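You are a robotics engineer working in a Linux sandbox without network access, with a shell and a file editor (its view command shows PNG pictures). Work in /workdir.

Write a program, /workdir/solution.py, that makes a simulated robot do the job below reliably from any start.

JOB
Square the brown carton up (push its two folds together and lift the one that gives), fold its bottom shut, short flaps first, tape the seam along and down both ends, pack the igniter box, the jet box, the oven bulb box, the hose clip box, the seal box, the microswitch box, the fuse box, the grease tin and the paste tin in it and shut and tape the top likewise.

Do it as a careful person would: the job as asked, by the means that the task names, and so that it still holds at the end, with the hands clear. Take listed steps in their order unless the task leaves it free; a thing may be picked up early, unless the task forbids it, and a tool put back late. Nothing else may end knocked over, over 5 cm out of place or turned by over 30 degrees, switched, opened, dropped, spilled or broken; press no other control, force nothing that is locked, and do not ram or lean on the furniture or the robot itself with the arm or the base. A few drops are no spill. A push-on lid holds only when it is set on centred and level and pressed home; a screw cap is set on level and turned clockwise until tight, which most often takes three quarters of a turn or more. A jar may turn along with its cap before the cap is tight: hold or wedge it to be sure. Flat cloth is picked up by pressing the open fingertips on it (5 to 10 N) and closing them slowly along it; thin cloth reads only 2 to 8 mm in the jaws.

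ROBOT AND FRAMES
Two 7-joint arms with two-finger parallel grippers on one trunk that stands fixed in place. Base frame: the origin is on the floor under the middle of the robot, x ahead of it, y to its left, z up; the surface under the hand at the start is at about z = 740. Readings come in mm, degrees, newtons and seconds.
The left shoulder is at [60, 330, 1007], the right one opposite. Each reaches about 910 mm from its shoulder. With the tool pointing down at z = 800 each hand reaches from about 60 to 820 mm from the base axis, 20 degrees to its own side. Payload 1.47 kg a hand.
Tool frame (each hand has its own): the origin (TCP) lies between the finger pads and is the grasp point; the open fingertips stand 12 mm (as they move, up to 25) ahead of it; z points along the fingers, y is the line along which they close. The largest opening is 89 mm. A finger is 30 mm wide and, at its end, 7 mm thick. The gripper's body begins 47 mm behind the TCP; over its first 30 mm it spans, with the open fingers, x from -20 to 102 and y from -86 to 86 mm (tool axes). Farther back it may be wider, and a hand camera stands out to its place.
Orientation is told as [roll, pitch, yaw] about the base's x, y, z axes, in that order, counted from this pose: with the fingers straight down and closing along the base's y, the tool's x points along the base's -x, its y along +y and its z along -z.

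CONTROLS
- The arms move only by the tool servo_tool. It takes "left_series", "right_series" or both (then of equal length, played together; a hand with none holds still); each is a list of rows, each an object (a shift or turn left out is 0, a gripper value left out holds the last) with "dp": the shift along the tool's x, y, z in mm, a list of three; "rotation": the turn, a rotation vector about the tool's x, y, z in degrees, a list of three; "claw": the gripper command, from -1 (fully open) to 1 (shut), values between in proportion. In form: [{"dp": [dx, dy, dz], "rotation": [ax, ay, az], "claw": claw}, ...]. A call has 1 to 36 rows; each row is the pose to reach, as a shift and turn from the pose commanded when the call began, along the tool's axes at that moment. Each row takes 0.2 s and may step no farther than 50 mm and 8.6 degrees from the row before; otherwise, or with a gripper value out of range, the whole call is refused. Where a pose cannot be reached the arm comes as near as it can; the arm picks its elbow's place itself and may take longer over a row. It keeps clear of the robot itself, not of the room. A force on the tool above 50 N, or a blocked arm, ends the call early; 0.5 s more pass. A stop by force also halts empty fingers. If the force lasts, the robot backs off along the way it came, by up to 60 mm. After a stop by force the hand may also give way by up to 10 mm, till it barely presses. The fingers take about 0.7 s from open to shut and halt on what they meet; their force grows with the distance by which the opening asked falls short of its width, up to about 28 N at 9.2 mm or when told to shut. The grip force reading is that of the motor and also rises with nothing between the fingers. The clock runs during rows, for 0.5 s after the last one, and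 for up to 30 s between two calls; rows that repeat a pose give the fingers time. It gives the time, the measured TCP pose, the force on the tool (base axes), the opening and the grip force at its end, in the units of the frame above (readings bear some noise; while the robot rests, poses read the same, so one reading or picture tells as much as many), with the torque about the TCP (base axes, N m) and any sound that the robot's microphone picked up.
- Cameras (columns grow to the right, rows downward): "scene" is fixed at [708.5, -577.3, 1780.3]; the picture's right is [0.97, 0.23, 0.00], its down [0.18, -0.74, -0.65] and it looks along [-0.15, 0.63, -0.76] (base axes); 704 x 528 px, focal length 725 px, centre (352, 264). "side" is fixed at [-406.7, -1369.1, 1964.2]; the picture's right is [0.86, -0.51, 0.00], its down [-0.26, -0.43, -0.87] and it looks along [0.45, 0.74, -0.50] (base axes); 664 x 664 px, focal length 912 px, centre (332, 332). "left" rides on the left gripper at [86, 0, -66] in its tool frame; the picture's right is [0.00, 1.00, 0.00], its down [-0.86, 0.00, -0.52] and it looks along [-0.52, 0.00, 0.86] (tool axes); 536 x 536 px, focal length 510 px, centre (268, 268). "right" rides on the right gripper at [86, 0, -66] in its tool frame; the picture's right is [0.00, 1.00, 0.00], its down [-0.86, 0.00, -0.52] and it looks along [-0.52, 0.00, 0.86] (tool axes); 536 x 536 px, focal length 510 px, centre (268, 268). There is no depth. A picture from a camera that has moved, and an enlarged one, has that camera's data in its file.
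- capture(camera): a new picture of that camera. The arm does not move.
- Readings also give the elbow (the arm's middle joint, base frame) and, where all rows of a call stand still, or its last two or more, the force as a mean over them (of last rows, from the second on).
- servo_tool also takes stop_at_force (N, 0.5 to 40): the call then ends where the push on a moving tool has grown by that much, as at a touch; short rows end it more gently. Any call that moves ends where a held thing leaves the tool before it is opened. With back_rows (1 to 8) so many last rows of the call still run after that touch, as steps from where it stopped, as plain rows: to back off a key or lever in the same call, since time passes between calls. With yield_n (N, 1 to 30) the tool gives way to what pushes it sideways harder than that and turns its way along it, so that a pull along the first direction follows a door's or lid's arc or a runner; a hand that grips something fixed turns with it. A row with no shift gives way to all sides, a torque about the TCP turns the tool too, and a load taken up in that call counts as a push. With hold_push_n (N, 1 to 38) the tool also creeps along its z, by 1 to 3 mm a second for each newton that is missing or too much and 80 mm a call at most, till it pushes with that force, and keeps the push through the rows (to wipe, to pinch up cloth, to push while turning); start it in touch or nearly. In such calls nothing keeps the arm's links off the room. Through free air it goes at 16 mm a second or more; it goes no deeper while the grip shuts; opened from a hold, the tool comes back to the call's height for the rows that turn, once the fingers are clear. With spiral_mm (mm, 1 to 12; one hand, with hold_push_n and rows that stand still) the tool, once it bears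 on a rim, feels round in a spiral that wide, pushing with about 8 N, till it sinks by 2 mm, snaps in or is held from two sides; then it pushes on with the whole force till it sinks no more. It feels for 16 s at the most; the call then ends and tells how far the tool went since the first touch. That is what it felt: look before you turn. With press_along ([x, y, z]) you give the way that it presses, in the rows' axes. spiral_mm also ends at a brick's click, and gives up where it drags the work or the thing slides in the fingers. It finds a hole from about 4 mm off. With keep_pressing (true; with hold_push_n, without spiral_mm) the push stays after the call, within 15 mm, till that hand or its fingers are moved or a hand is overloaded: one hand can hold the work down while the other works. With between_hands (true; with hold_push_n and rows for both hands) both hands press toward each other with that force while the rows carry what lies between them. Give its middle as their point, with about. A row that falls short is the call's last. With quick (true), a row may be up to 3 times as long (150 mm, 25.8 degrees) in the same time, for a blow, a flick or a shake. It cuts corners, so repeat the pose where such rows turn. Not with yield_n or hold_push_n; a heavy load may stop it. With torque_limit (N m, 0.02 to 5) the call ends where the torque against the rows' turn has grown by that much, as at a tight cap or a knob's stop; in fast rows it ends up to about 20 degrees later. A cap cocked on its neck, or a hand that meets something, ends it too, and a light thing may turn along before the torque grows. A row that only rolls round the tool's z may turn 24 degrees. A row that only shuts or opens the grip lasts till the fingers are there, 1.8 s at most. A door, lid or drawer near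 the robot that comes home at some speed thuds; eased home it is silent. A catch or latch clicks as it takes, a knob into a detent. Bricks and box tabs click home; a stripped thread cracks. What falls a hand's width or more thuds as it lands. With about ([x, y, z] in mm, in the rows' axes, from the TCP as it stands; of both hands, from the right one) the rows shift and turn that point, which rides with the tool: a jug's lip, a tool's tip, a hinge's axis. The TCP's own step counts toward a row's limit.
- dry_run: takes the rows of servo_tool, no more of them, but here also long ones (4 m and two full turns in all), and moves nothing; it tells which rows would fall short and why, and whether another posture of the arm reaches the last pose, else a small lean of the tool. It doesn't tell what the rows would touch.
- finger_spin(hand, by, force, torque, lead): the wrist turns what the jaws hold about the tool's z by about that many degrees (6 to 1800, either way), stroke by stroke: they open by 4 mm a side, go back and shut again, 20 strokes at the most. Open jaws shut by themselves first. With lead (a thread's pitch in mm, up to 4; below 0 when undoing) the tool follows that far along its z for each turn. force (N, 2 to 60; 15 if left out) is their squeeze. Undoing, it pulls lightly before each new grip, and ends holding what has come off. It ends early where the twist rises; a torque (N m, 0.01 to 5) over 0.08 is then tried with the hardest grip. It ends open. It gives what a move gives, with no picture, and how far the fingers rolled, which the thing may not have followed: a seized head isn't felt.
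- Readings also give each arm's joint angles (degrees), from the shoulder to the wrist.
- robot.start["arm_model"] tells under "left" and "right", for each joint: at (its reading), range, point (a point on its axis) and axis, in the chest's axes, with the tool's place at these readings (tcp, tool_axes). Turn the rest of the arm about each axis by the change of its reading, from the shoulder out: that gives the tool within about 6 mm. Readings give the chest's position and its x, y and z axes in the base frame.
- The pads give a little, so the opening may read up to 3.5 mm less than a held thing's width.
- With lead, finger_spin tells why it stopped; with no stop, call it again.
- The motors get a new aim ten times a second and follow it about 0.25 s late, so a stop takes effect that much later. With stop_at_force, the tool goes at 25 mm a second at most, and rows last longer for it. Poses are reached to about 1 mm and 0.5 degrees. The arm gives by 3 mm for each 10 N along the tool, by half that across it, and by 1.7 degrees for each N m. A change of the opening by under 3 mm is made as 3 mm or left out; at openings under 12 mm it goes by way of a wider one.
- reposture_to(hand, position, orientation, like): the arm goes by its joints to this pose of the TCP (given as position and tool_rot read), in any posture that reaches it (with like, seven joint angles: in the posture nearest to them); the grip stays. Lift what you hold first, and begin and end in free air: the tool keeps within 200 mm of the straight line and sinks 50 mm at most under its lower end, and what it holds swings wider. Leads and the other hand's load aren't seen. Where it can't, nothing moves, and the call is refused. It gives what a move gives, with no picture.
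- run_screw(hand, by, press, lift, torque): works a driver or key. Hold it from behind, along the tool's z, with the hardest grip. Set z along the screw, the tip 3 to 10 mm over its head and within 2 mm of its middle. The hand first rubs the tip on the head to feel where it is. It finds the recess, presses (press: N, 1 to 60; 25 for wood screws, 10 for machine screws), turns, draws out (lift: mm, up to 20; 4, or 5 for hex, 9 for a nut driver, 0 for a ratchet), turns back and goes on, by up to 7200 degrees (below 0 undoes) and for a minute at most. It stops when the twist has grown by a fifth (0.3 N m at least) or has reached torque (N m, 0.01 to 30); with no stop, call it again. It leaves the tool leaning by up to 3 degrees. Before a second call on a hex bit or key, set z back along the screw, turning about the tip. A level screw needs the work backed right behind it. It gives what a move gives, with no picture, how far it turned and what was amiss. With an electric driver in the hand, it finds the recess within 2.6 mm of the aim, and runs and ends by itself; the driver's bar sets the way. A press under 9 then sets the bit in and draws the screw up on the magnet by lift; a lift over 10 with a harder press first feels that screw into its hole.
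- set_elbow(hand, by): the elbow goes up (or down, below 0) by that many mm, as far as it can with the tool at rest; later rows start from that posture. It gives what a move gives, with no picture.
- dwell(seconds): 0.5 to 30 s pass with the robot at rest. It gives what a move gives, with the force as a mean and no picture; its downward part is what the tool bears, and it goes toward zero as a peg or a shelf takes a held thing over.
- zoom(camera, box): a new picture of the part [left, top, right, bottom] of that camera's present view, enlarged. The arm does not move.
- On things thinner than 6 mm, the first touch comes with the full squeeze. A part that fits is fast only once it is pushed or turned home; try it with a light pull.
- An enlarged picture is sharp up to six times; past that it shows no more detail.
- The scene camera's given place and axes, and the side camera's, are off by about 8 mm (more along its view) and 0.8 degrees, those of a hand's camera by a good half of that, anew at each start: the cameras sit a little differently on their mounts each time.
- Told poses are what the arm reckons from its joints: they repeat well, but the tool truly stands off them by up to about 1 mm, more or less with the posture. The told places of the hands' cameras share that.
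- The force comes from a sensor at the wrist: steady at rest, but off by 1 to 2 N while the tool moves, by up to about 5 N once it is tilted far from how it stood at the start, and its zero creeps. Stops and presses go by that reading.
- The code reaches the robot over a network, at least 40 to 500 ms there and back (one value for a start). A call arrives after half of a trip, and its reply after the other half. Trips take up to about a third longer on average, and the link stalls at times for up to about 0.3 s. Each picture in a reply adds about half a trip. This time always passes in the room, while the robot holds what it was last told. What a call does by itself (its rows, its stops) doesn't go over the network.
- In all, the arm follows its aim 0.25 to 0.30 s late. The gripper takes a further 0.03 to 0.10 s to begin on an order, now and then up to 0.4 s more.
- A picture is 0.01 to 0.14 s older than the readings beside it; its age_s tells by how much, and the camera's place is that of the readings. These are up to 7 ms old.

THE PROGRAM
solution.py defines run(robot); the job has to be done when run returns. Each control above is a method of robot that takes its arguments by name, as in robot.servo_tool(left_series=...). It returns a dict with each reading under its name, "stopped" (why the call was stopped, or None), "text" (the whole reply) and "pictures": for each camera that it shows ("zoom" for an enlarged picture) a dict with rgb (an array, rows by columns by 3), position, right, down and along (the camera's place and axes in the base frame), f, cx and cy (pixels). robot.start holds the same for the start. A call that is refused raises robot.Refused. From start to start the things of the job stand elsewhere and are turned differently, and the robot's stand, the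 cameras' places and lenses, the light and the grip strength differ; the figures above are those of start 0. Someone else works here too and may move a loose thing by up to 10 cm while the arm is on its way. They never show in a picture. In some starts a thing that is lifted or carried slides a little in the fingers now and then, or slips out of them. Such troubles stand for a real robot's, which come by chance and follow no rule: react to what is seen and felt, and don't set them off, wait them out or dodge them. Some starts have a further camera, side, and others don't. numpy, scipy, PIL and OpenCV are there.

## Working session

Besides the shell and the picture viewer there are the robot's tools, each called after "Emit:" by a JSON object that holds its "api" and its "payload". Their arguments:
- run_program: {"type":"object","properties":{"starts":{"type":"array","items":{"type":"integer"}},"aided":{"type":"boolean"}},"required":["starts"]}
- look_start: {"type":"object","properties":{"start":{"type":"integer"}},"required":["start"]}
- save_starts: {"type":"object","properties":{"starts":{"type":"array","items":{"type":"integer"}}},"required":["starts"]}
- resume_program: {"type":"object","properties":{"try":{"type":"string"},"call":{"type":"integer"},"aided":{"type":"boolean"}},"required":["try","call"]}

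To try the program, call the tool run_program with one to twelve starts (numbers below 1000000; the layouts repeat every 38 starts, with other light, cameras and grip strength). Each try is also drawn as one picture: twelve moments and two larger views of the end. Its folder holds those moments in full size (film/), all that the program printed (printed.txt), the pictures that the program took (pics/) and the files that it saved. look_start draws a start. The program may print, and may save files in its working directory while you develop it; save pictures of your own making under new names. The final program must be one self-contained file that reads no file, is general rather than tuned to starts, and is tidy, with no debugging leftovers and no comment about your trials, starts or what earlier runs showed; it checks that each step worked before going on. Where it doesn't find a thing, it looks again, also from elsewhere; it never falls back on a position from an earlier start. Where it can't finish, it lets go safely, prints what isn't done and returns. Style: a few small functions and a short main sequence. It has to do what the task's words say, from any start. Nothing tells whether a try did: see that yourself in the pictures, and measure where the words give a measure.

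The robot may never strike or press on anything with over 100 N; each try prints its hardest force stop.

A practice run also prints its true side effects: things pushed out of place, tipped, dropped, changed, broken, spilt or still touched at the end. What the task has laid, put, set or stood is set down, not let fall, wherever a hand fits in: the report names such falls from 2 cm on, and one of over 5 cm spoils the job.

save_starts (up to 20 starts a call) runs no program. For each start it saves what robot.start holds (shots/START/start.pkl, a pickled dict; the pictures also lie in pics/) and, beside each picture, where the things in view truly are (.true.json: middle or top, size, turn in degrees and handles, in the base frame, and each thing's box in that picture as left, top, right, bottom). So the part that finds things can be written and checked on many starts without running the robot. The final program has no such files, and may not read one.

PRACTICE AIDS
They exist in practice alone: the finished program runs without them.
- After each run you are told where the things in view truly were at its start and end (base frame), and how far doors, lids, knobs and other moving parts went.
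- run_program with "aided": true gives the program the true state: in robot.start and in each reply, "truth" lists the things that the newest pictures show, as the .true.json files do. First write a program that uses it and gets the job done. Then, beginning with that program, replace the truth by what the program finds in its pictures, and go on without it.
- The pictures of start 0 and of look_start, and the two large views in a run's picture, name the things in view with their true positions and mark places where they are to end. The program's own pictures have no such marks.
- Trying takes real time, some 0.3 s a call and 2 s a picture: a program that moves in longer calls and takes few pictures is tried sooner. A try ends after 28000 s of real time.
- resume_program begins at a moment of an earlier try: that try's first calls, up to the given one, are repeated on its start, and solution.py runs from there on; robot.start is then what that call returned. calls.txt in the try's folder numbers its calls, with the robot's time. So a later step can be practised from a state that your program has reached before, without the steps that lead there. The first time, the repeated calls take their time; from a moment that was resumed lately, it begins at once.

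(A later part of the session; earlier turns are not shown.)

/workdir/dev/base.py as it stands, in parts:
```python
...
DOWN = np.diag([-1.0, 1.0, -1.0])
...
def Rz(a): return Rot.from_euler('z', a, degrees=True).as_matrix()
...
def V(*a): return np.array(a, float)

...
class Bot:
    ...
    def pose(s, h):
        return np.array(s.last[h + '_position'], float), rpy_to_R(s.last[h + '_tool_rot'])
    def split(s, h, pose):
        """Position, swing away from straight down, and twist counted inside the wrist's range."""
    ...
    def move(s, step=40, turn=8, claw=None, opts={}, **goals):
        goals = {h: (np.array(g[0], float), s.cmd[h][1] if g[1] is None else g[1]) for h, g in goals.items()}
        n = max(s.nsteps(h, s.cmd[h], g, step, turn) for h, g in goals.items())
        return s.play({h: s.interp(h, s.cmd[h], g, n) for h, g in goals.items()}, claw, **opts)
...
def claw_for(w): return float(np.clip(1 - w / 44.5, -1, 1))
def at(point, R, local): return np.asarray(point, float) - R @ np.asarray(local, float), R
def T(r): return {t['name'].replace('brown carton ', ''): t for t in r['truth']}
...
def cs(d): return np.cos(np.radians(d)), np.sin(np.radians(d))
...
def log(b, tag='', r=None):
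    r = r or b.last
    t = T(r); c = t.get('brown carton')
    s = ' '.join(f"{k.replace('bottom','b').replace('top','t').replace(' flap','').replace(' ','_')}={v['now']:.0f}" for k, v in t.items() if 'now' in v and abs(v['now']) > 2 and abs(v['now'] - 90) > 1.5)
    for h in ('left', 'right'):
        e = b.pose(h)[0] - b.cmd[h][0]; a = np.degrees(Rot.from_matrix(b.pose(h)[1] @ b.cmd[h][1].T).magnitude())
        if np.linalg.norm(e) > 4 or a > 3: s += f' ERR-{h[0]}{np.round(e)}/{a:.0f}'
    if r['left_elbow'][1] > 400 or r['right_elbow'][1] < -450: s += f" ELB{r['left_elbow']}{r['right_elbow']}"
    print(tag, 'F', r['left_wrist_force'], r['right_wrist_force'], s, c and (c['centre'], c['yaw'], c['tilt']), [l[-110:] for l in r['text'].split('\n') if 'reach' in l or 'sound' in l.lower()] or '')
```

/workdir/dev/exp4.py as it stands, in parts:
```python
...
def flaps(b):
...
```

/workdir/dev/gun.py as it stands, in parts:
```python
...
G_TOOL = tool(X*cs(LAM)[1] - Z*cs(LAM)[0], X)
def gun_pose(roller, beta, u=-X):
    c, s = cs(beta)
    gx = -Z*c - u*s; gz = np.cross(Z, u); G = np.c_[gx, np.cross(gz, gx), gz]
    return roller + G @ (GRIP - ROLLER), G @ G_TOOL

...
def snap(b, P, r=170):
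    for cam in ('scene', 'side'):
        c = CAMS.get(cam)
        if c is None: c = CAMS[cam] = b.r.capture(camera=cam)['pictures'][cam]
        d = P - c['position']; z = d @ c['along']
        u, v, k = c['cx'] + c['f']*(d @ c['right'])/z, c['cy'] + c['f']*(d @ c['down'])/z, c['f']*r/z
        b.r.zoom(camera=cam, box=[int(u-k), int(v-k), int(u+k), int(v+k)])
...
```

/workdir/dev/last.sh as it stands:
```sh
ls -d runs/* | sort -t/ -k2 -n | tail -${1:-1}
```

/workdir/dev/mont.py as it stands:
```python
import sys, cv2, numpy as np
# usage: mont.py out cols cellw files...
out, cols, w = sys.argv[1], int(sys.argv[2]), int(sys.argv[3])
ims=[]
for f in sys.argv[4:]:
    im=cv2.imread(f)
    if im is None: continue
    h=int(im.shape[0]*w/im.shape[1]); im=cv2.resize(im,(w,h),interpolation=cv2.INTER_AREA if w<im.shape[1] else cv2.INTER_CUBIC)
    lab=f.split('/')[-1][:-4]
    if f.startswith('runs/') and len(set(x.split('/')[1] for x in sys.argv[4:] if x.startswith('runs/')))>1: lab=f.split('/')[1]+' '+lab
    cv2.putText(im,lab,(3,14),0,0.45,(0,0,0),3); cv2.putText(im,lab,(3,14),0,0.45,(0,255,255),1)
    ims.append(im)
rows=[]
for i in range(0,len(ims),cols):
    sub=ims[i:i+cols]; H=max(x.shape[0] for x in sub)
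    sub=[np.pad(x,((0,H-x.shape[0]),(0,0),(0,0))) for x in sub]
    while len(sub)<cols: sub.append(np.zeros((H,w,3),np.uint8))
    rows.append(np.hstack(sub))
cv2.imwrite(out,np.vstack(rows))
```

View /workdir/runs/023_start0/film.png

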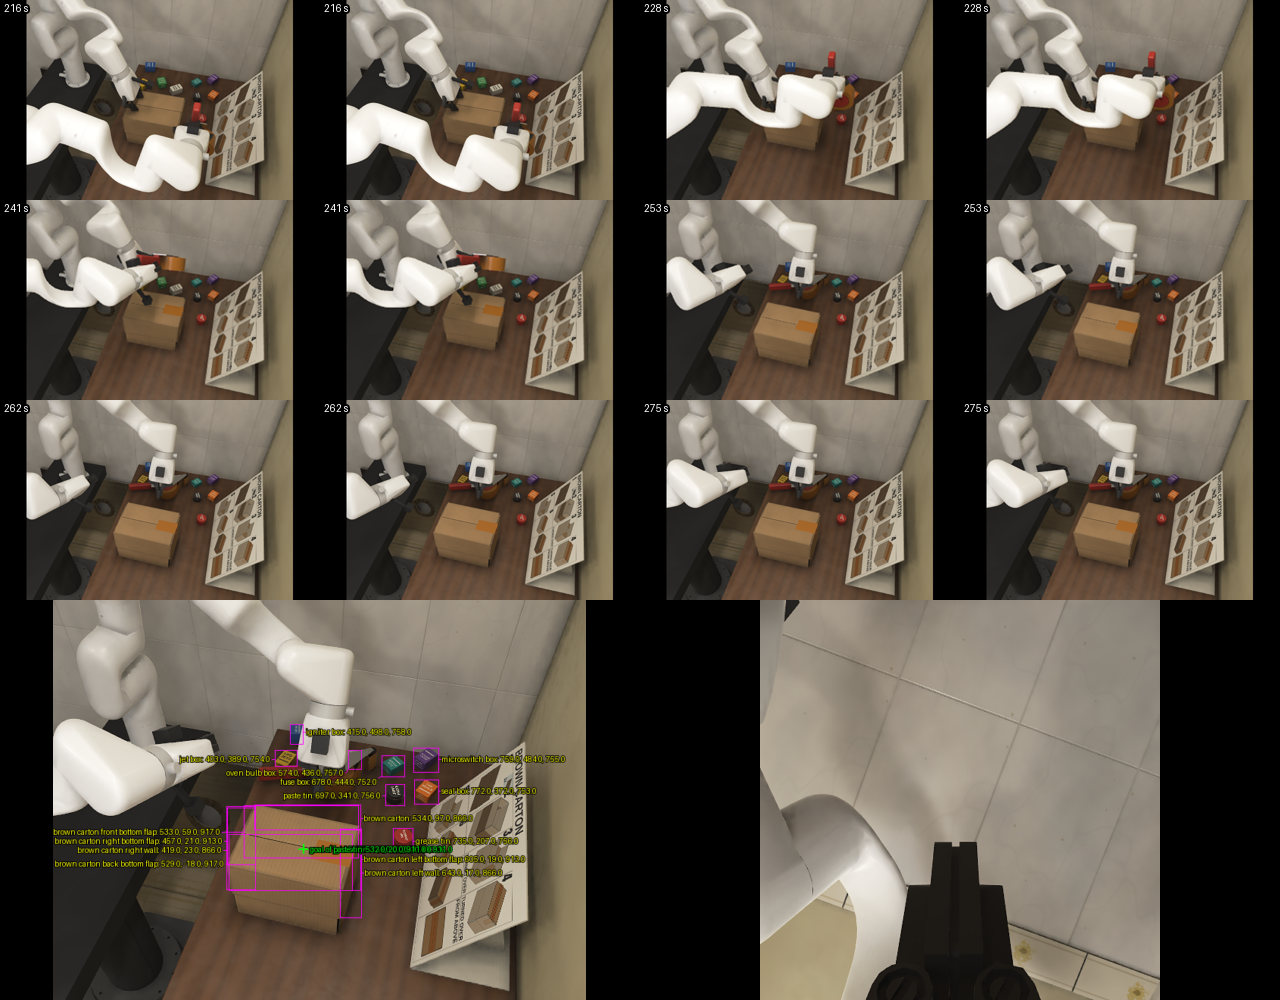

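```bash
cd /workdir
cat > dev/exp7.py <<'EOF'
def run(robot):
    b = Bot(robot); P = V(540, 99.5, 918.8)
    b.cmd['right'] = gun_pose(P + 135.6*X - 50*Z, 0)
    go = lambda x, z, beta, step=6: (b.move(right=gun_pose(P + x*X + z*Z, beta), step=step, turn=4), log(b, (round(x), z, beta)))
    go(119, -50, 0); go(119, 0, 0); go(117, 6, 0); go(112, 9, 2); go(95, 9, 5); go(78, 9, 5)
    b.move(left=(b.cmd['left'][0] + 25*Z - 10*X, None), step=5, claw={'left': claw_for(76)}); log(b, 'left up')
    b.move(left=(b.cmd['left'][0] + 30*Z + 200*Y, None))
    go(40, 8, 20); go(-30, 6, 40); go(-100, 6, 50)
    R = Rz(-90) @ DOWN
    side = lambda z, y=50: at(P + 45*X + y*Y + z*Z, R, V(0, 0, 24.5))
    b.move(left=side(40, 150), claw={'left': 1}); b.move(left=side(20)); b.move(left=side(-7), step=5); log(b, 'side')
    go(-110, 6, 52); go(-117, 4, 52); go(-120, -3, 52); go(-120, -20, 52); go(-120, -50, 52)
    print(b.last['right_joint angles']); snap(b, P - 60*X)
    for beta in (45, 40, 35, 30, 25, 20):
        c, s = cs(beta)
        go(-113.6 + 5 - max(12, -11.5*s + 26.5*c), -50, beta); print(b.last['right_torque'])
    snap(b, P - 60*X)
    go(-160, -50, 20); snap(b, P - 60*X)
EOF
cat dev/base.py dev/gun.py dev/exp7.py > solution.py
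```

```text
(no output)
```

Emit:
{"api": "resume_program", "payload": {"try": "021_start0", "call": 75, "aided": true}}

```text
start 0: the program ran to its end; ended at 272 s after 34 calls; force stops 0; side effects: spares carton front bottom is still touched; tape gun is still touched; picture: runs/024_start0/film.png
truly, at the start (base frame, mm): brown carton middle [531.0, 194.0, 742.0], turned -84.0 degrees; igniter box middle [415.0, 498.0, 758.0], turned 102.0 degrees; brown carton inside top [486.0, 189.0, 818.0], turned -84.0 degrees; jet box middle [410.0, 366.0, 754.0], turned -19.0 degrees; oven bulb box middle [585.0, 366.0, 757.0], turned 128.0 degrees; hose clip box middle [502.0, 397.0, 756.0], turned 27.0 degrees; seal box middle [772.0, 372.0, 753.0], turned -25.0 degrees; microswitch box middle [759.0, 484.0, 755.0], turned 145.0 degrees; fuse box middle [678.0, 444.0, 752.0], turned 139.0 degrees; grease tin middle [735.0, 207.0, 756.0], turned 112.0 degrees; paste tin middle [697.0, 341.0, 756.0], turned 111.0 degrees; brown carton back bottom flap middle [458.0, 35.0, 751.0], turned to 0.0 degrees (shut 90.0, open 0.0); brown carton right bottom flap middle [466.0, 1.0, 744.0], turned to -0.0 degrees (shut 90.0, open 0.0); brown carton back wall middle [547.0, 45.0, 751.0], turned to 178.0 degrees (shut 90.0, open 0.0); brown carton right wall middle [550.0, 10.0, 744.0], turned to 2.0 degrees (shut 90.0, open 0.0); brown carton back top flap middle [635.0, 54.0, 751.0], turned to 0.0 degrees (shut 90.0, open 0.0)
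truly, at the end (base frame, mm): brown carton middle [543.0, 175.0, 866.0], turned -179.0 degrees; igniter box middle [415.0, 498.0, 758.0], turned 102.0 degrees; brown carton inside top [544.0, 99.0, 911.0], turned -179.0 degrees; jet box middle [410.0, 366.0, 754.0], turned -19.0 degrees; oven bulb box middle [585.0, 366.0, 757.0], turned 128.0 degrees; seal box middle [772.0, 372.0, 753.0], turned -25.0 degrees; microswitch box middle [759.0, 484.0, 755.0], turned 145.0 degrees; fuse box middle [678.0, 444.0, 752.0], turned 139.0 degrees; grease tin middle [735.0, 207.0, 756.0], turned 112.0 degrees; paste tin middle [697.0, 341.0, 756.0], turned 111.0 degrees; brown carton front bottom flap middle [543.0, 137.0, 917.0], turned to 90.3 degrees (shut 90.0, open 0.0); brown carton left bottom flap middle [616.0, 100.0, 913.0], turned to 90.1 degrees (shut 90.0, open 0.0); red tape gun middle [378.0, 101.0, 1017.0], turned -1.0 degrees; brown carton back bottom flap middle [542.0, 60.0, 917.0], turned to 90.3 degrees (shut 90.0, open 0.0); brown carton left wall middle [655.0, 100.0, 866.0], turned to 88.9 degrees (shut 90.0, open 0.0); brown carton right bottom flap middle [469.0, 97.0, 913.0], turned to 90.1 degrees (shut 90.0, open 0.0)
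truly, parts that move: brown carton back bottom flap turns from 90 (shut) to 0 (open) degrees: 0 at the start, 0 to 90.3 on the way, 90.3 at the end; brown carton right bottom flap turns from 90 (shut) to 0 (open) degrees: -0 at the start, -0 to 90.1 on the way, 90.1 at the end; brown carton back wall turns from 90 (shut) to 0 (open) degrees: 178 at the start, 91.1 to 178 on the way, 91.1 at the end; brown carton right wall turns from 90 (shut) to 0 (open) degrees: 2 at the start, 2 to 88.9 on the way, 88.9 at the end; brown carton back top flap turns from 90 (shut) to 0 (open) degrees: 0 at the start, 0 to 0 on the way, 0 at the end; brown carton front bottom flap turns from 90 (shut) to 0 (open) degrees: 90.3 at the start, 90.2 to 90.3 on the way, 90.3 at the end; brown carton left bottom flap turns from 90 (shut) to 0 (open) degrees: 90.2 at the start, 90.1 to 90.2 on the way, 90.1 at the end; brown carton left wall turns from 90 (shut) to 0 (open) degrees: 88.9 at the start, 88.9 to 88.9 on the way, 88.9 at the end
(119, -50, 0) F [0.0, 2.0, 18.5] [3.0, -0.4, -4.5]  None 
(119, 0, 0) F [0.3, 1.9, 19.1] [2.9, -0.4, -2.7]  None 
(117, 6, 0) F [0.2, 1.8, 19.1] [1.8, 0.0, -1.2]  None 
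(112, 9, 2) F [-0.1, 2.0, 19.0] [3.8, -0.1, -2.4]  None 
(95, 9, 5) F [0.3, 2.2, 18.8] [0.9, -0.3, 3.6]  None 
(78, 9, 5) F [0.5, 1.9, 18.4] [0.9, -0.3, 3.4]  ERR-r[-1.  1.  4.]/0 None 
left up F [1.4, 0.6, -0.1] [0.5, -0.2, 3.5]  ERR-l[ -2.   2. -13.]/1 ERR-r[-1.  1.  4.]/0 None 
(40, 8, 20) F [1.2, 0.4, -0.2] [0.8, -0.8, 3.9]  ERR-l[ -2.   2. -13.]/1 ERR-r[1. 1. 5.]/1 None 
(-30, 6, 40) F [1.2, 0.4, 0.2] [0.9, -1.0, 3.1]  ERR-l[ -2.   2. -13.]/1 ERR-r[-0.  1.  4.]/1 None 
(-100, 6, 50) F [1.3, 0.4, 0.1] [0.4, -0.5, 2.1]  ERR-l[ -2.   2. -13.]/1 None 
side F [-13.6, 1.9, 32.5] [0.2, -1.5, 2.5]  ERR-l[-2.  0.  8.]/0 None 
(-110, 6, 52) F [-12.7, 1.2, 31.8] [-1.5, -0.9, 3.3]  ERR-l[-2.  0.  8.]/0 None 
(-117, 4, 52) F [-7.7, 0.3, 30.5] [-4.8, -0.7, 0.1]  ERR-l[0. 0. 8.]/1 None 
(-120, -3, 52) F [-7.7, 0.3, 30.7] [-2.6, -1.0, -4.5]  ERR-l[0. 0. 8.]/1 None 
(-120, -20, 52) F [-7.7, 0.2, 30.6] [-2.0, -0.5, -4.6]  ERR-l[0. 0. 8.]/1 None 
(-120, -50, 52) F [-7.6, 0.1, 30.6] [-1.9, -0.6, -4.5]  ERR-l[0. 0. 8.]/1 None 
[45.7, -21.4, 16.4, 148.1, 158.2, 22.2, -30.9]
(-121, -50, 45) F [-7.5, 0.2, 30.7] [-1.7, -0.4, -4.4]  ERR-l[0. 0. 8.]/1 ([543.0, 175.0, 866.0], -179.0, 90) 
[0.09, 0.52, 0.0]
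(-122, -50, 40) F [-7.7, 0.4, 30.6] [-1.3, -0.7, -4.8]  ERR-l[0. 0. 8.]/1 ([543.0, 175.0, 866.0], -179.0, 90) 
[0.09, 0.42, -0.04]
(-124, -50, 35) F [-7.4, -0.1, 30.7] [-1.8, -0.7, -4.4]  ERR-l[0. 0. 8.]/1 ([543.0, 175.0, 866.0], -179.0, 90) 
[0.11, 0.39, -0.05]
(-126, -50, 30) F [-7.5, 0.3, 31.0] [-1.8, -1.0, -4.1]  ERR-l[0. 0. 8.]/1 ([543.0, 175.0, 866.0], -179.0, 90) 
[-0.03, 0.48, -0.08]
(-128, -50, 25) F [-6.8, -0.1, 30.7] [-4.3, -0.7, -2.1]  ERR-l[0. 0. 8.]/1 ([543.0, 175.0, 866.0], -179.0, 90) 
[0.1, 0.58, -0.07]
(-130, -50, 20) F [-6.9, 0.3, 30.3] [-6.8, -1.3, 1.1]  ERR-l[0. 0. 8.]/1 ERR-r[-3.  2.  2.]/1 ([543.0, 175.0, 866.0], -179.0, 90) 
[-0.07, 0.79, -0.14]
(-160, -50, 20) F [-7.0, 0.1, 30.5] [0.1, -0.7, -4.7]  ERR-l[1. 0. 8.]/1 ([543.0, 175.0, 866.0], -179.0, 90)
```

```bash
cd /workdir; python dev/mont.py v/a.png 3 520 $(ls runs/024_start0/pics/*zoom*.png)
```

```text
(no output)
```

View /workdir/v/a.png

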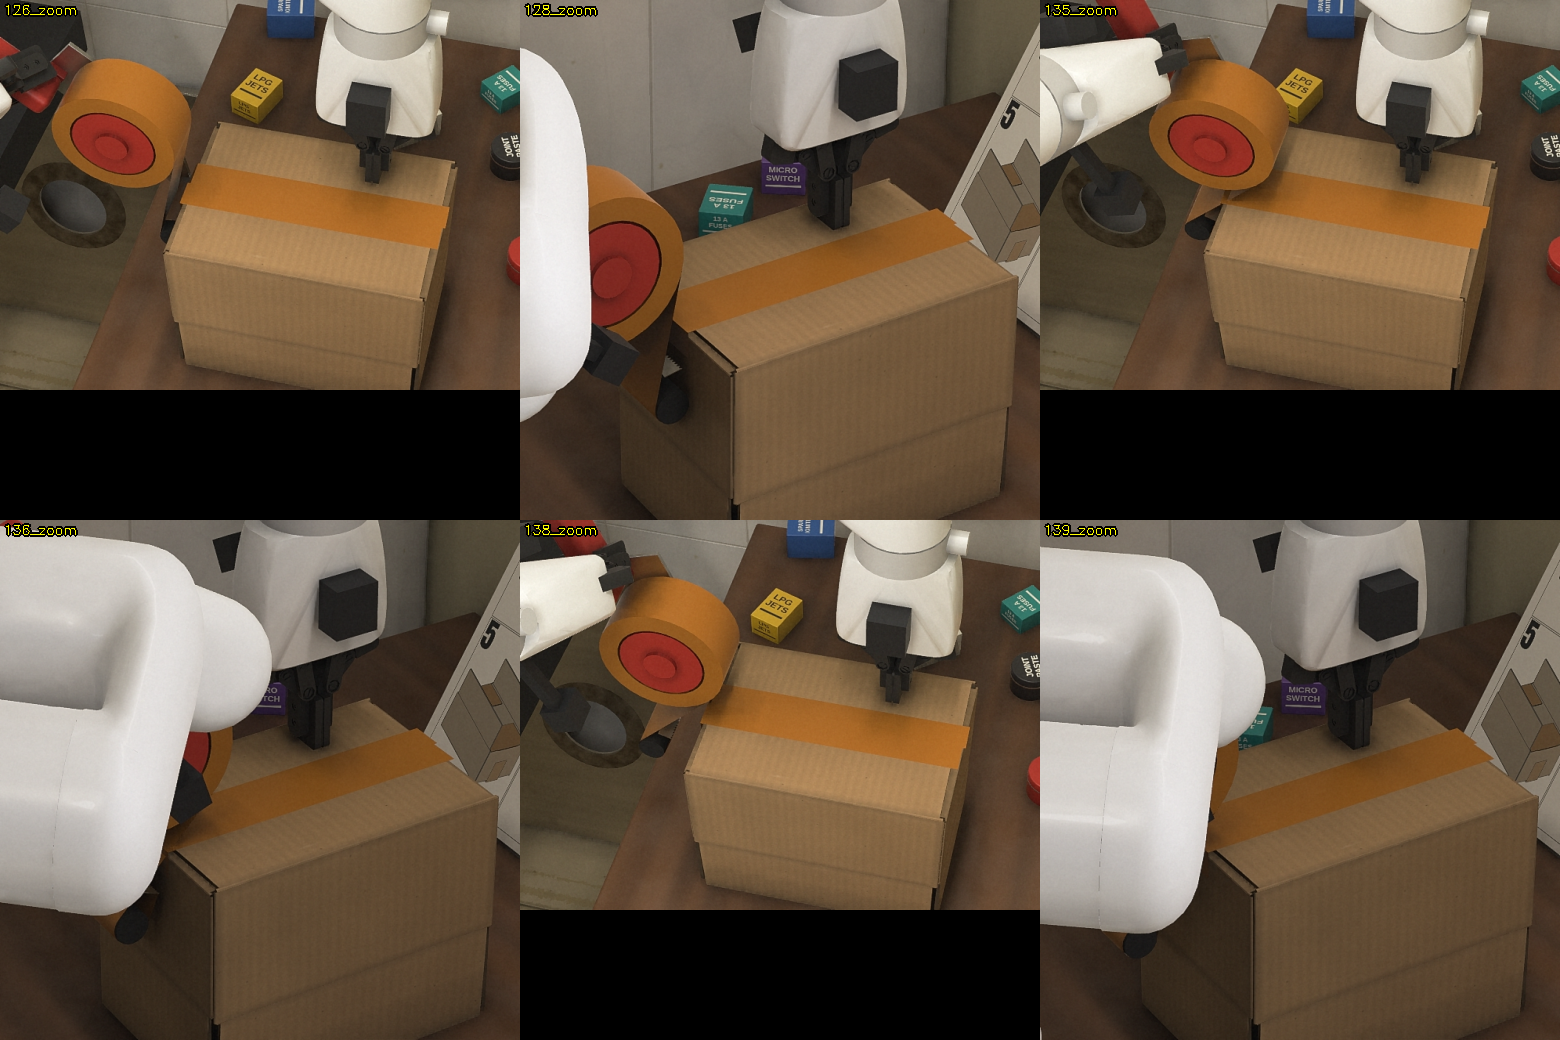

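```bash
cd /workdir; tail -3 runs/024_start0/calls.txt; grep -i -n "sound\|tear\|rip" runs/024_start0/printed.txt | head; cat >> dev/gun.py <<'EOF'
def inspect(b, P):
    b.move(left=(b.cmd['left'][0] + 60*Z, None)); b.cmd['left'] = b.pose('left')
    b.move(left=(P + 125*X + 70*Z, Rz(-180) @ DOWN), claw={'left': -1}); b.r.capture(camera='left')
    b.move(left=(P - 150*X + 70*Z + 20*Y, Rz(-50) @ DOWN)); b.r.capture(camera='left')
EOF
cat > dev/exp8.py <<'EOF'
def run(robot):
    b = Bot(robot); P = V(543, 99.5, 918.8)
    b.move(right=(b.cmd['right'][0] + 60*Z - 200*Y, None), step=20)
    G = Rz(-2); p = V(514, -174, 769) + G @ GRIP
    b.move(right=(p + 100*Z, G @ G_TOOL), step=20, turn=6); print(T(b.r.capture(camera='scene')).get('red tape gun'))
    b.r.capture(camera='right')
    inspect(b, P)
    b.r.zoom(camera='scene', box=[200,300,420,528])
EOF
cat dev/base.py dev/gun.py dev/exp8.py > solution.py
```

```text
107 271.8 s servo_tool
108 272.0 s zoom
109 272.2 s zoom
```

Emit:
{"api": "resume_program", "payload": {"try": "024_start0", "call": 107, "aided": true}}

```text
start 0: the program ran to its end; ended at 290 s after 10 calls; force stops 0; side effects: tape gun is still touched; picture: runs/025_start0/film.png
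truly, at the start (base frame, mm): brown carton middle [531.0, 194.0, 742.0], turned -84.0 degrees; igniter box middle [415.0, 498.0, 758.0], turned 102.0 degrees; brown carton inside top [486.0, 189.0, 818.0], turned -84.0 degrees; jet box middle [410.0, 366.0, 754.0], turned -19.0 degrees; oven bulb box middle [585.0, 366.0, 757.0], turned 128.0 degrees; hose clip box middle [502.0, 397.0, 756.0], turned 27.0 degrees; seal box middle [772.0, 372.0, 753.0], turned -25.0 degrees; microswitch box middle [759.0, 484.0, 755.0], turned 145.0 degrees; fuse box middle [678.0, 444.0, 752.0], turned 139.0 degrees; grease tin middle [735.0, 207.0, 756.0], turned 112.0 degrees; paste tin middle [697.0, 341.0, 756.0], turned 111.0 degrees; brown carton back bottom flap middle [458.0, 35.0, 751.0], turned to 0.0 degrees (shut 90.0, open 0.0); brown carton right bottom flap middle [466.0, 1.0, 744.0], turned to -0.0 degrees (shut 90.0, open 0.0); brown carton back wall middle [547.0, 45.0, 751.0], turned to 178.0 degrees (shut 90.0, open 0.0); brown carton right wall middle [550.0, 10.0, 744.0], turned to 2.0 degrees (shut 90.0, open 0.0); brown carton back top flap middle [635.0, 54.0, 751.0], turned to 0.0 degrees (shut 90.0, open 0.0)
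truly, at the end (base frame, mm): brown carton middle [540.0, 178.0, 866.0], turned -179.0 degrees; igniter box middle [415.0, 498.0, 758.0], turned 102.0 degrees; brown carton inside top [542.0, 102.0, 911.0], turned -179.0 degrees; jet box middle [410.0, 366.0, 754.0], turned -19.0 degrees; oven bulb box middle [585.0, 366.0, 757.0], turned 128.0 degrees; hose clip box middle [502.0, 397.0, 756.0], turned 27.0 degrees; seal box middle [772.0, 372.0, 753.0], turned -25.0 degrees; microswitch box middle [759.0, 484.0, 755.0], turned 145.0 degrees; fuse box middle [678.0, 444.0, 752.0], turned 139.0 degrees; grease tin middle [735.0, 207.0, 756.0], turned 112.0 degrees; paste tin middle [697.0, 341.0, 756.0], turned 111.0 degrees; red tape gun middle [515.0, -175.0, 867.0], turned -2.0 degrees; brown carton right bottom flap middle [467.0, 99.0, 913.0], turned to 90.1 degrees (shut 90.0, open 0.0); brown carton right wall middle [429.0, 99.0, 866.0], turned to 88.9 degrees (shut 90.0, open 0.0); brown carton front bottom flap middle [541.0, 140.0, 917.0], turned to 90.3 degrees (shut 90.0, open 0.0); brown carton back bottom flap middle [540.0, 63.0, 917.0], turned to 90.3 degrees (shut 90.0, open 0.0)
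truly, parts that move: brown carton back bottom flap turns from 90 (shut) to 0 (open) degrees: 0 at the start, 0 to 90.3 on the way, 90.3 at the end; brown carton right bottom flap turns from 90 (shut) to 0 (open) degrees: -0 at the start, -0 to 90.1 on the way, 90.1 at the end; brown carton back wall turns from 90 (shut) to 0 (open) degrees: 178 at the start, 91.1 to 178 on the way, 91.1 at the end; brown carton right wall turns from 90 (shut) to 0 (open) degrees: 2 at the start, 2 to 88.9 on the way, 88.9 at the end; brown carton back top flap turns from 90 (shut) to 0 (open) degrees: 0 at the start, 0 to 0 on the way, 0 at the end; brown carton front bottom flap turns from 90 (shut) to 0 (open) degrees: 90.3 at the start, 90.2 to 90.3 on the way, 90.3 at the end; brown carton left bottom flap turns from 90 (shut) to 0 (open) degrees: 90.2 at the start, 90.1 to 90.2 on the way, 90.1 at the end; brown carton left wall turns from 90 (shut) to 0 (open) degrees: 88.9 at the start, 88.9 to 88.9 on the way, 88.9 at the end
{'name': 'red tape gun', 'centre': [514.0, -176.0, 868.0], 'size': [307.0, 125.0, 58.0], 'yaw': -2.0, 'tilt': 1, 'foot_top_z': [837.0, 899.0], 'handles': [[419.0, -189.0, 869.0]]}
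```

```bash
cd /workdir; d=$(dev/last.sh); python dev/mont.py v/a.png 3 536 $(ls $d/pics/*.png | tail -3)
```

```text
bash: dev/last.sh: Permission denied
ls: cannot access '/pics/*.png': No such file or directory
Traceback (most recent call last):
  File "/workdir/dev/mont.py", line 19, in <module>
    cv2.imwrite(out,np.vstack(rows))
                    ~~~~~~~~~^^^^^^
ValueError: need at least one array to concatenate
```

View /workdir/v/a.png

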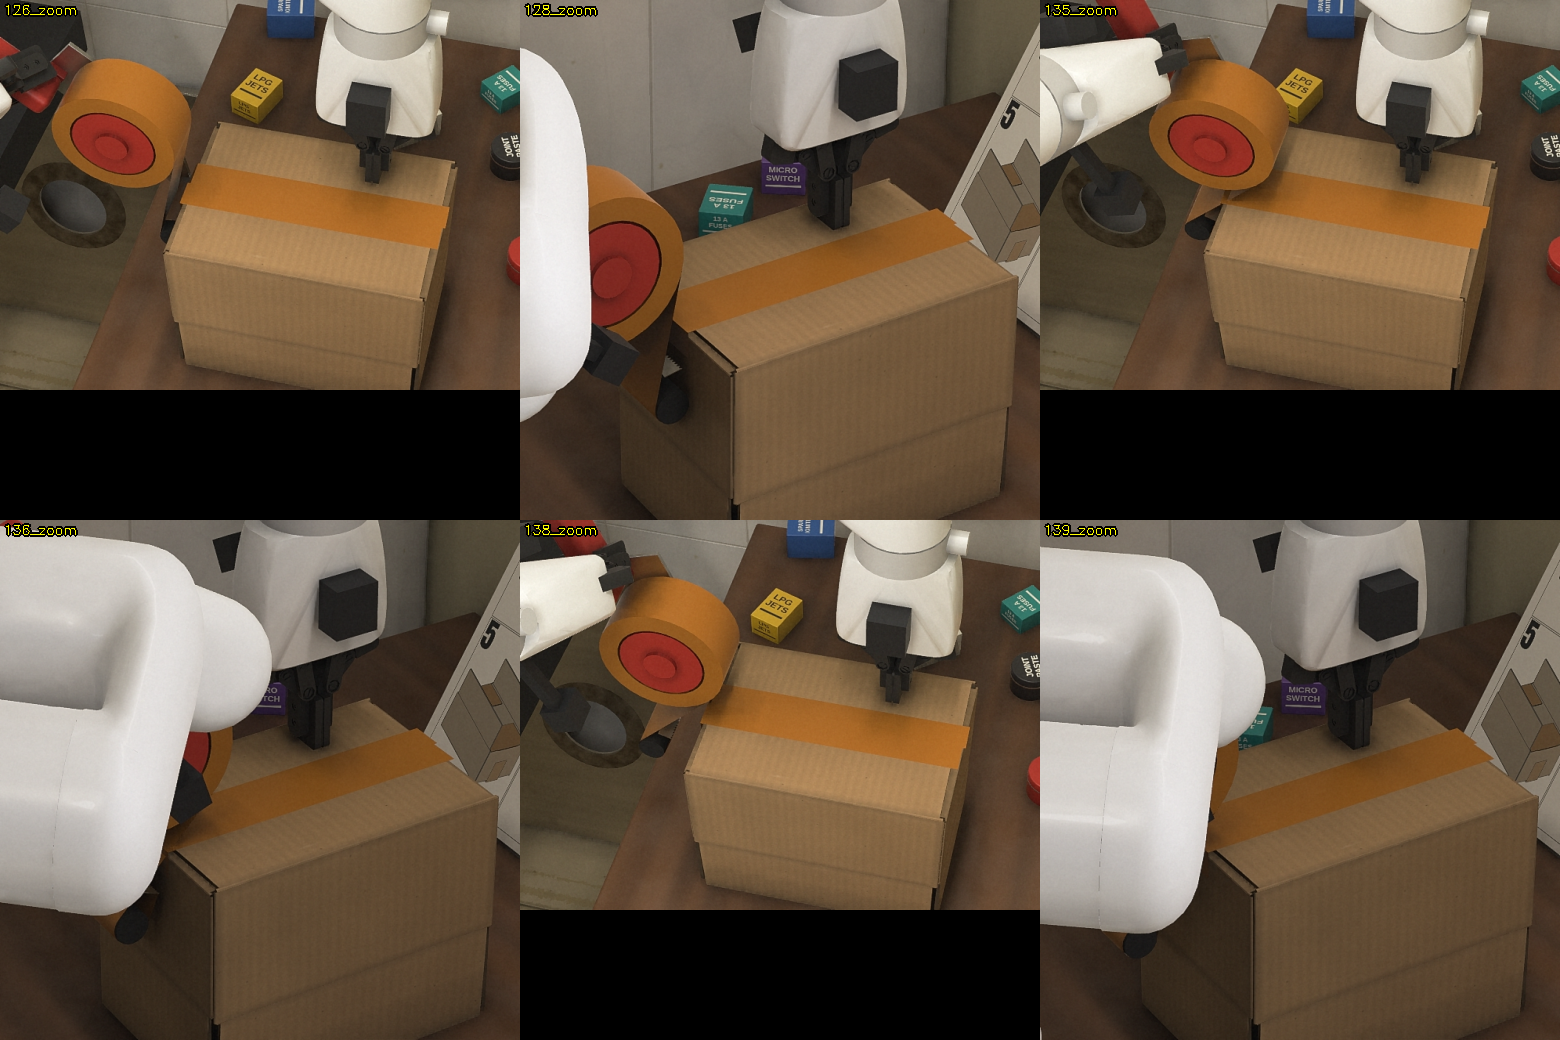

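```bash
cd /workdir; chmod +x dev/last.sh; rm v/a.png; d=$(dev/last.sh); python dev/mont.py v/a.png 3 500 $(ls $d/pics/*.png | tail -3)
```

```text
(no output)
```

View /workdir/v/a.png

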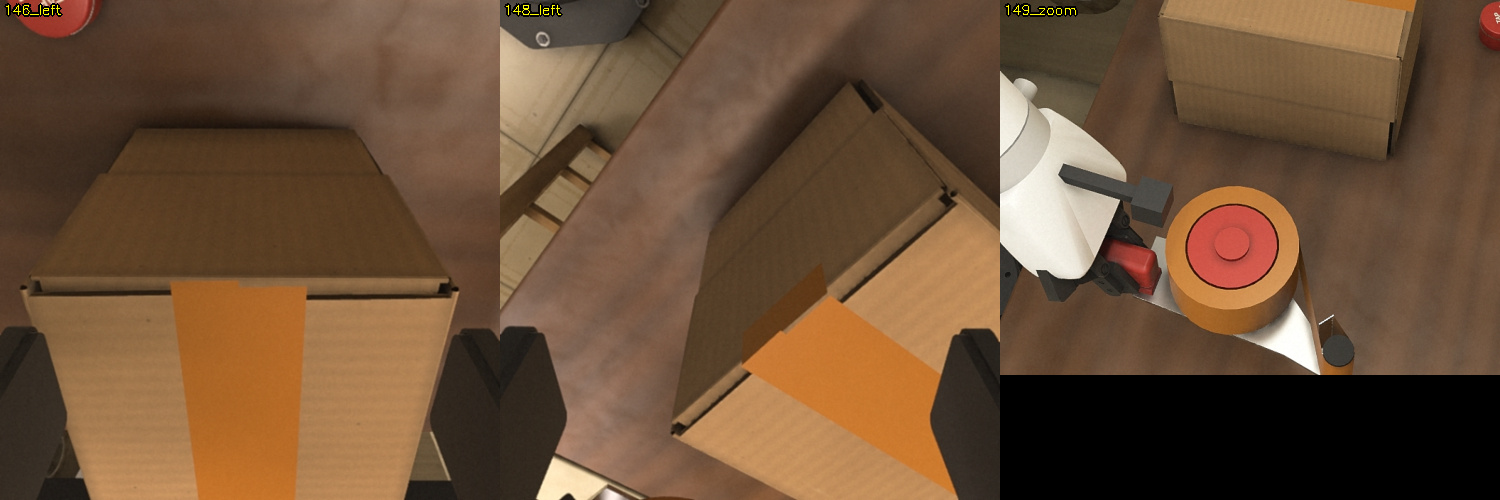

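```bash
cd /workdir
python - <<'EOF'
s=open('dev/base.py').read()
s=s.replace("""[l[-110:] for l in r['text'].split('\\n') if 'reach' in l or 'sound' in l.lower()] or ''""","""[l[-110:] for l in r['text'].split('\\n') if not l.startswith(('time_s', 'left_', 'right_', 'chest', 'left joints', 'right joints'))] or ''""")
open('dev/base.py','w').write(s)
EOF
cat > dev/exp9.py <<'EOF'
def run(robot):
    b = Bot(robot); P = V(540, 99.5, 918.8)
    b.cmd['right'] = gun_pose(P + 135.6*X - 50*Z, 0)
    go = lambda x, z, beta, step=6: (b.move(right=gun_pose(P + x*X + z*Z, beta), step=step, turn=4), log(b, (round(x), z, beta)))
    for x in (119, 116, 113, 110):
        go(x, -60, 0); print(b.last['right_torque']); go(x, -30, 0); go(160, -20, 0)
        b.r.zoom(camera='scene', box=[330, 200, 500, 400])
        go(135, -60, 0)
EOF
cat dev/base.py dev/gun.py dev/exp9.py > solution.py
```

```text
(no output)
```

Emit:
{"api": "resume_program", "payload": {"try": "021_start0", "call": 75, "aided": true}}

```text
start 0: the program ran to its end; ended at 256 s after 20 calls; force stops 0; side effects: spares carton back bottom is still touched; spares carton front bottom is still touched; tape gun is still touched; picture: runs/026_start0/film.png
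truly, at the start (base frame, mm): brown carton middle [531.0, 194.0, 742.0], turned -84.0 degrees; igniter box middle [415.0, 498.0, 758.0], turned 102.0 degrees; brown carton inside top [486.0, 189.0, 818.0], turned -84.0 degrees; jet box middle [410.0, 366.0, 754.0], turned -19.0 degrees; oven bulb box middle [585.0, 366.0, 757.0], turned 128.0 degrees; hose clip box middle [502.0, 397.0, 756.0], turned 27.0 degrees; seal box middle [772.0, 372.0, 753.0], turned -25.0 degrees; microswitch box middle [759.0, 484.0, 755.0], turned 145.0 degrees; fuse box middle [678.0, 444.0, 752.0], turned 139.0 degrees; grease tin middle [735.0, 207.0, 756.0], turned 112.0 degrees; paste tin middle [697.0, 341.0, 756.0], turned 111.0 degrees; brown carton back bottom flap middle [458.0, 35.0, 751.0], turned to 0.0 degrees (shut 90.0, open 0.0); brown carton right bottom flap middle [466.0, 1.0, 744.0], turned to -0.0 degrees (shut 90.0, open 0.0); brown carton back wall middle [547.0, 45.0, 751.0], turned to 178.0 degrees (shut 90.0, open 0.0); brown carton right wall middle [550.0, 10.0, 744.0], turned to 2.0 degrees (shut 90.0, open 0.0); brown carton back top flap middle [635.0, 54.0, 751.0], turned to 0.0 degrees (shut 90.0, open 0.0)
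truly, at the end (base frame, mm): brown carton middle [540.0, 176.0, 866.0], turned -179.0 degrees; igniter box middle [415.0, 498.0, 758.0], turned 102.0 degrees; brown carton inside top [541.0, 99.0, 911.0], turned -179.0 degrees; jet box middle [410.0, 366.0, 754.0], turned -19.0 degrees; oven bulb box middle [585.0, 366.0, 757.0], turned 128.0 degrees; hose clip box middle [502.0, 397.0, 756.0], turned 27.0 degrees; seal box middle [772.0, 372.0, 753.0], turned -25.0 degrees; microswitch box middle [759.0, 484.0, 755.0], turned 145.0 degrees; fuse box middle [678.0, 444.0, 752.0], turned 139.0 degrees; brown carton right bottom flap middle [466.0, 97.0, 913.0], turned to 90.0 degrees (shut 90.0, open 0.0); brown carton right wall middle [428.0, 97.0, 866.0], turned to 88.9 degrees (shut 90.0, open 0.0); brown carton back bottom flap middle [539.0, 60.0, 917.0], turned to 90.3 degrees (shut 90.0, open 0.0); red tape gun middle [714.0, 100.0, 992.0], turned -31.0 degrees; brown carton front bottom flap middle [540.0, 138.0, 917.0], turned to 90.3 degrees (shut 90.0, open 0.0); brown carton back wall middle [540.0, 22.0, 866.0], turned to 91.1 degrees (shut 90.0, open 0.0); brown carton right top flap middle [428.0, 97.0, 781.0], turned to 0.3 degrees (shut 90.0, open 0.0)
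truly, parts that move: brown carton back bottom flap turns from 90 (shut) to 0 (open) degrees: 0 at the start, 0 to 90.3 on the way, 90.3 at the end; brown carton right bottom flap turns from 90 (shut) to 0 (open) degrees: -0 at the start, -0 to 90.1 on the way, 90 at the end; brown carton back wall turns from 90 (shut) to 0 (open) degrees: 178 at the start, 91.1 to 178 on the way, 91.1 at the end; brown carton right wall turns from 90 (shut) to 0 (open) degrees: 2 at the start, 2 to 88.9 on the way, 88.9 at the end; brown carton back top flap turns from 90 (shut) to 0 (open) degrees: 0 at the start, 0 to 0 on the way, 0 at the end; brown carton front bottom flap turns from 90 (shut) to 0 (open) degrees: 90.3 at the start, 90.3 to 90.3 on the way, 90.3 at the end; brown carton right top flap turns from 90 (shut) to 0 (open) degrees: 0.3 at the start, 0.3 to 0.3 on the way, 0.3 at the end
(119, -60, 0) F [0.4, 2.0, 18.9] [2.9, -0.2, -4.4]  None 
[0.12, -0.6, -0.14]
(119, -30, 0) F [0.3, 1.9, 18.6] [3.1, -0.4, -4.9]  None 
(160, -20, 0) F [0.5, 1.9, 18.7] [-0.2, -0.5, -4.6]  ERR-r[-12.   1.  -4.]/0 None [' reach, approached as far as the arm can: row 7 (row 7: the arm is stretched; short by 6.0 mm and 0.0 degrees)']
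(135, -60, 0) F [0.1, 1.5, 18.9] [1.3, 0.0, -4.3]  ERR-r[-10.   1.  -3.]/1 ([540.0, 176.0, 866.0], -179.0, 90) 
(116, -60, 0) F [0.1, 1.7, 18.8] [7.6, 0.1, -4.2]  ERR-r[-7. -1. -2.]/3 ([540.0, 176.0, 866.0], -179.0, 90) 
[0.21, -1.38, -0.16]
(116, -30, 0) F [-0.3, 1.9, 18.9] [6.1, -0.8, -5.0]  ERR-r[-7. -0. -2.]/2 ([540.0, 176.0, 867.0], -179.0, 90) ['heard: rip']
(160, -20, 0) F [0.2, 1.6, 18.8] [-0.2, -0.4, -4.8]  ERR-r[-12.   2.  -4.]/0 ([540.0, 176.0, 866.0], -179.0, 90) 
(135, -60, 0) F [0.1, 1.9, 18.8] [1.7, -0.4, -4.5]  ERR-r[-11.   1.  -4.]/1 ([540.0, 176.0, 866.0], -179.0, 90) ['heard: snap']
(113, -60, 0) F [-0.1, 1.6, 18.4] [7.6, 0.1, -4.6]  ERR-r[-7. -1. -2.]/3 ([540.0, 176.0, 867.0], -179.0, 90) 
[0.26, -1.4, -0.14]
(113, -30, 0) F [-1.3, 1.9, 19.5] [6.4, -0.3, -5.4]  ERR-r[-8. -1. -3.]/2 ([540.0, 176.0, 867.0], -179.0, 90) ['heard: rip']
(160, -20, 0) F [-1.1, 2.1, 19.3] [0.0, -0.6, -4.7]  ERR-r[-12.   2.  -4.]/0 ([540.0, 176.0, 866.0], -179.0, 90) 
(135, -60, 0) F [-1.4, 2.0, 19.3] [1.6, -0.4, -4.7]  ERR-r[-11.   2.  -4.]/1 ([540.0, 176.0, 866.0], -179.0, 90) ['heard: snap']
(110, -60, 0) F [-1.5, 1.7, 19.2] [7.7, 0.0, -4.6]  ERR-r[-8. -0. -2.]/3 ([540.0, 176.0, 866.0], -179.0, 90) 
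[0.26, -1.42, -0.12]
(110, -30, 0) F [-1.3, 1.8, 19.3] [6.5, -0.7, -5.0]  ERR-r[-8. -0. -3.]/2 ([540.0, 176.0, 866.0], -179.0, 90) ['heard: rip']
(160, -20, 0) F [-1.1, 1.6, 19.3] [-0.1, -0.5, -4.7]  ERR-r[-11.   1.  -4.]/0 ([540.0, 176.0, 866.0], -179.0, 90) 
(135, -60, 0) F [-1.0, 1.9, 19.1] [1.2, -0.4, -4.4]  ERR-r[-11.   1.  -3.]/1 ([540.0, 176.0, 866.0], -179.0, 90) ['heard: snap']
```

```bash
cd /workdir; rm v/a.png; d=$(dev/last.sh); python dev/mont.py v/a.png 4 380 $(ls $d/pics/*.png | tail -4)
```

```text
(no output)
```

View /workdir/v/a.png

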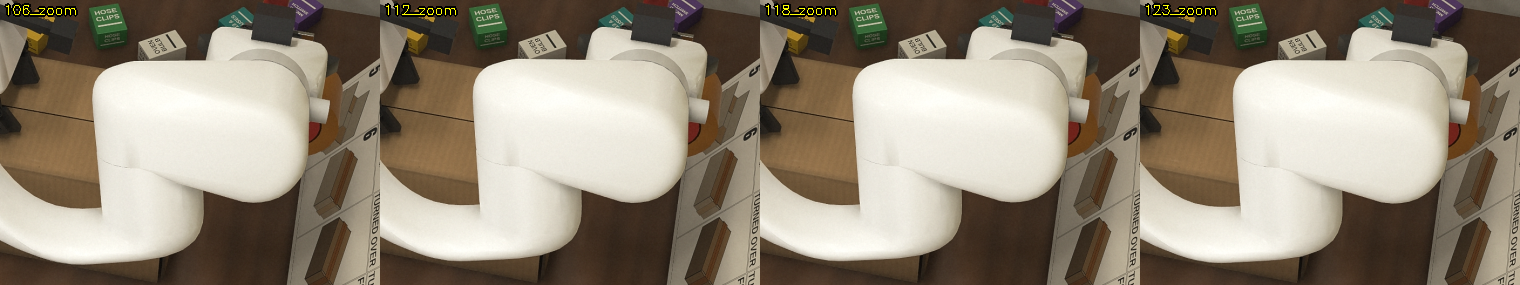

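```bash
cd /workdir
cat > dev/exp9.py <<'EOF'
def run(robot):
    b = Bot(robot); P = V(540, 99.5, 918.8)
    b.cmd['right'] = gun_pose(P + 135.6*X - 50*Z, 0)
    go = lambda x, z, beta, step=6: (b.move(right=gun_pose(P + x*X + z*Z, beta), step=step, turn=4), log(b, (round(x), z, beta)))
    go(135, -70, 0)
    for x in (118, 116.5, 115, 113.5, 112, 110.5, 109):
        go(x, -70, 0); go(x, -55, 0)
        if 'rip' in b.last['text']: break
        b.move(right=gun_pose(P + 130*X - 55*Z, 0)); b.move(right=gun_pose(P + 130*X - 70*Z, 0))
    go(x, -45, 0); go(122, -45, 0); go(122, -25, 0); go(128, -25, 0); go(128, 0, 0); go(124, 12, 0); go(112, 16, 2); go(90, 16, 5); go(80, 10, 5); go(60, 10, 5)
    go(60, 40, -30); go(65, 60, -60)
    b.move(right=(b.cmd['right'][0] - 250*Y - 100*X, None)); log(b, 'away')
    b.cmd['left'] = (b.cmd['left'][0] - 13*Z, b.cmd['left'][1])
    b.move(left=(b.cmd['left'][0] + 25*Z, None), claw={'left': -1})
    inspect(b, P)
EOF
cat dev/base.py dev/gun.py dev/exp9.py > solution.py
```

```text
(no output)
```

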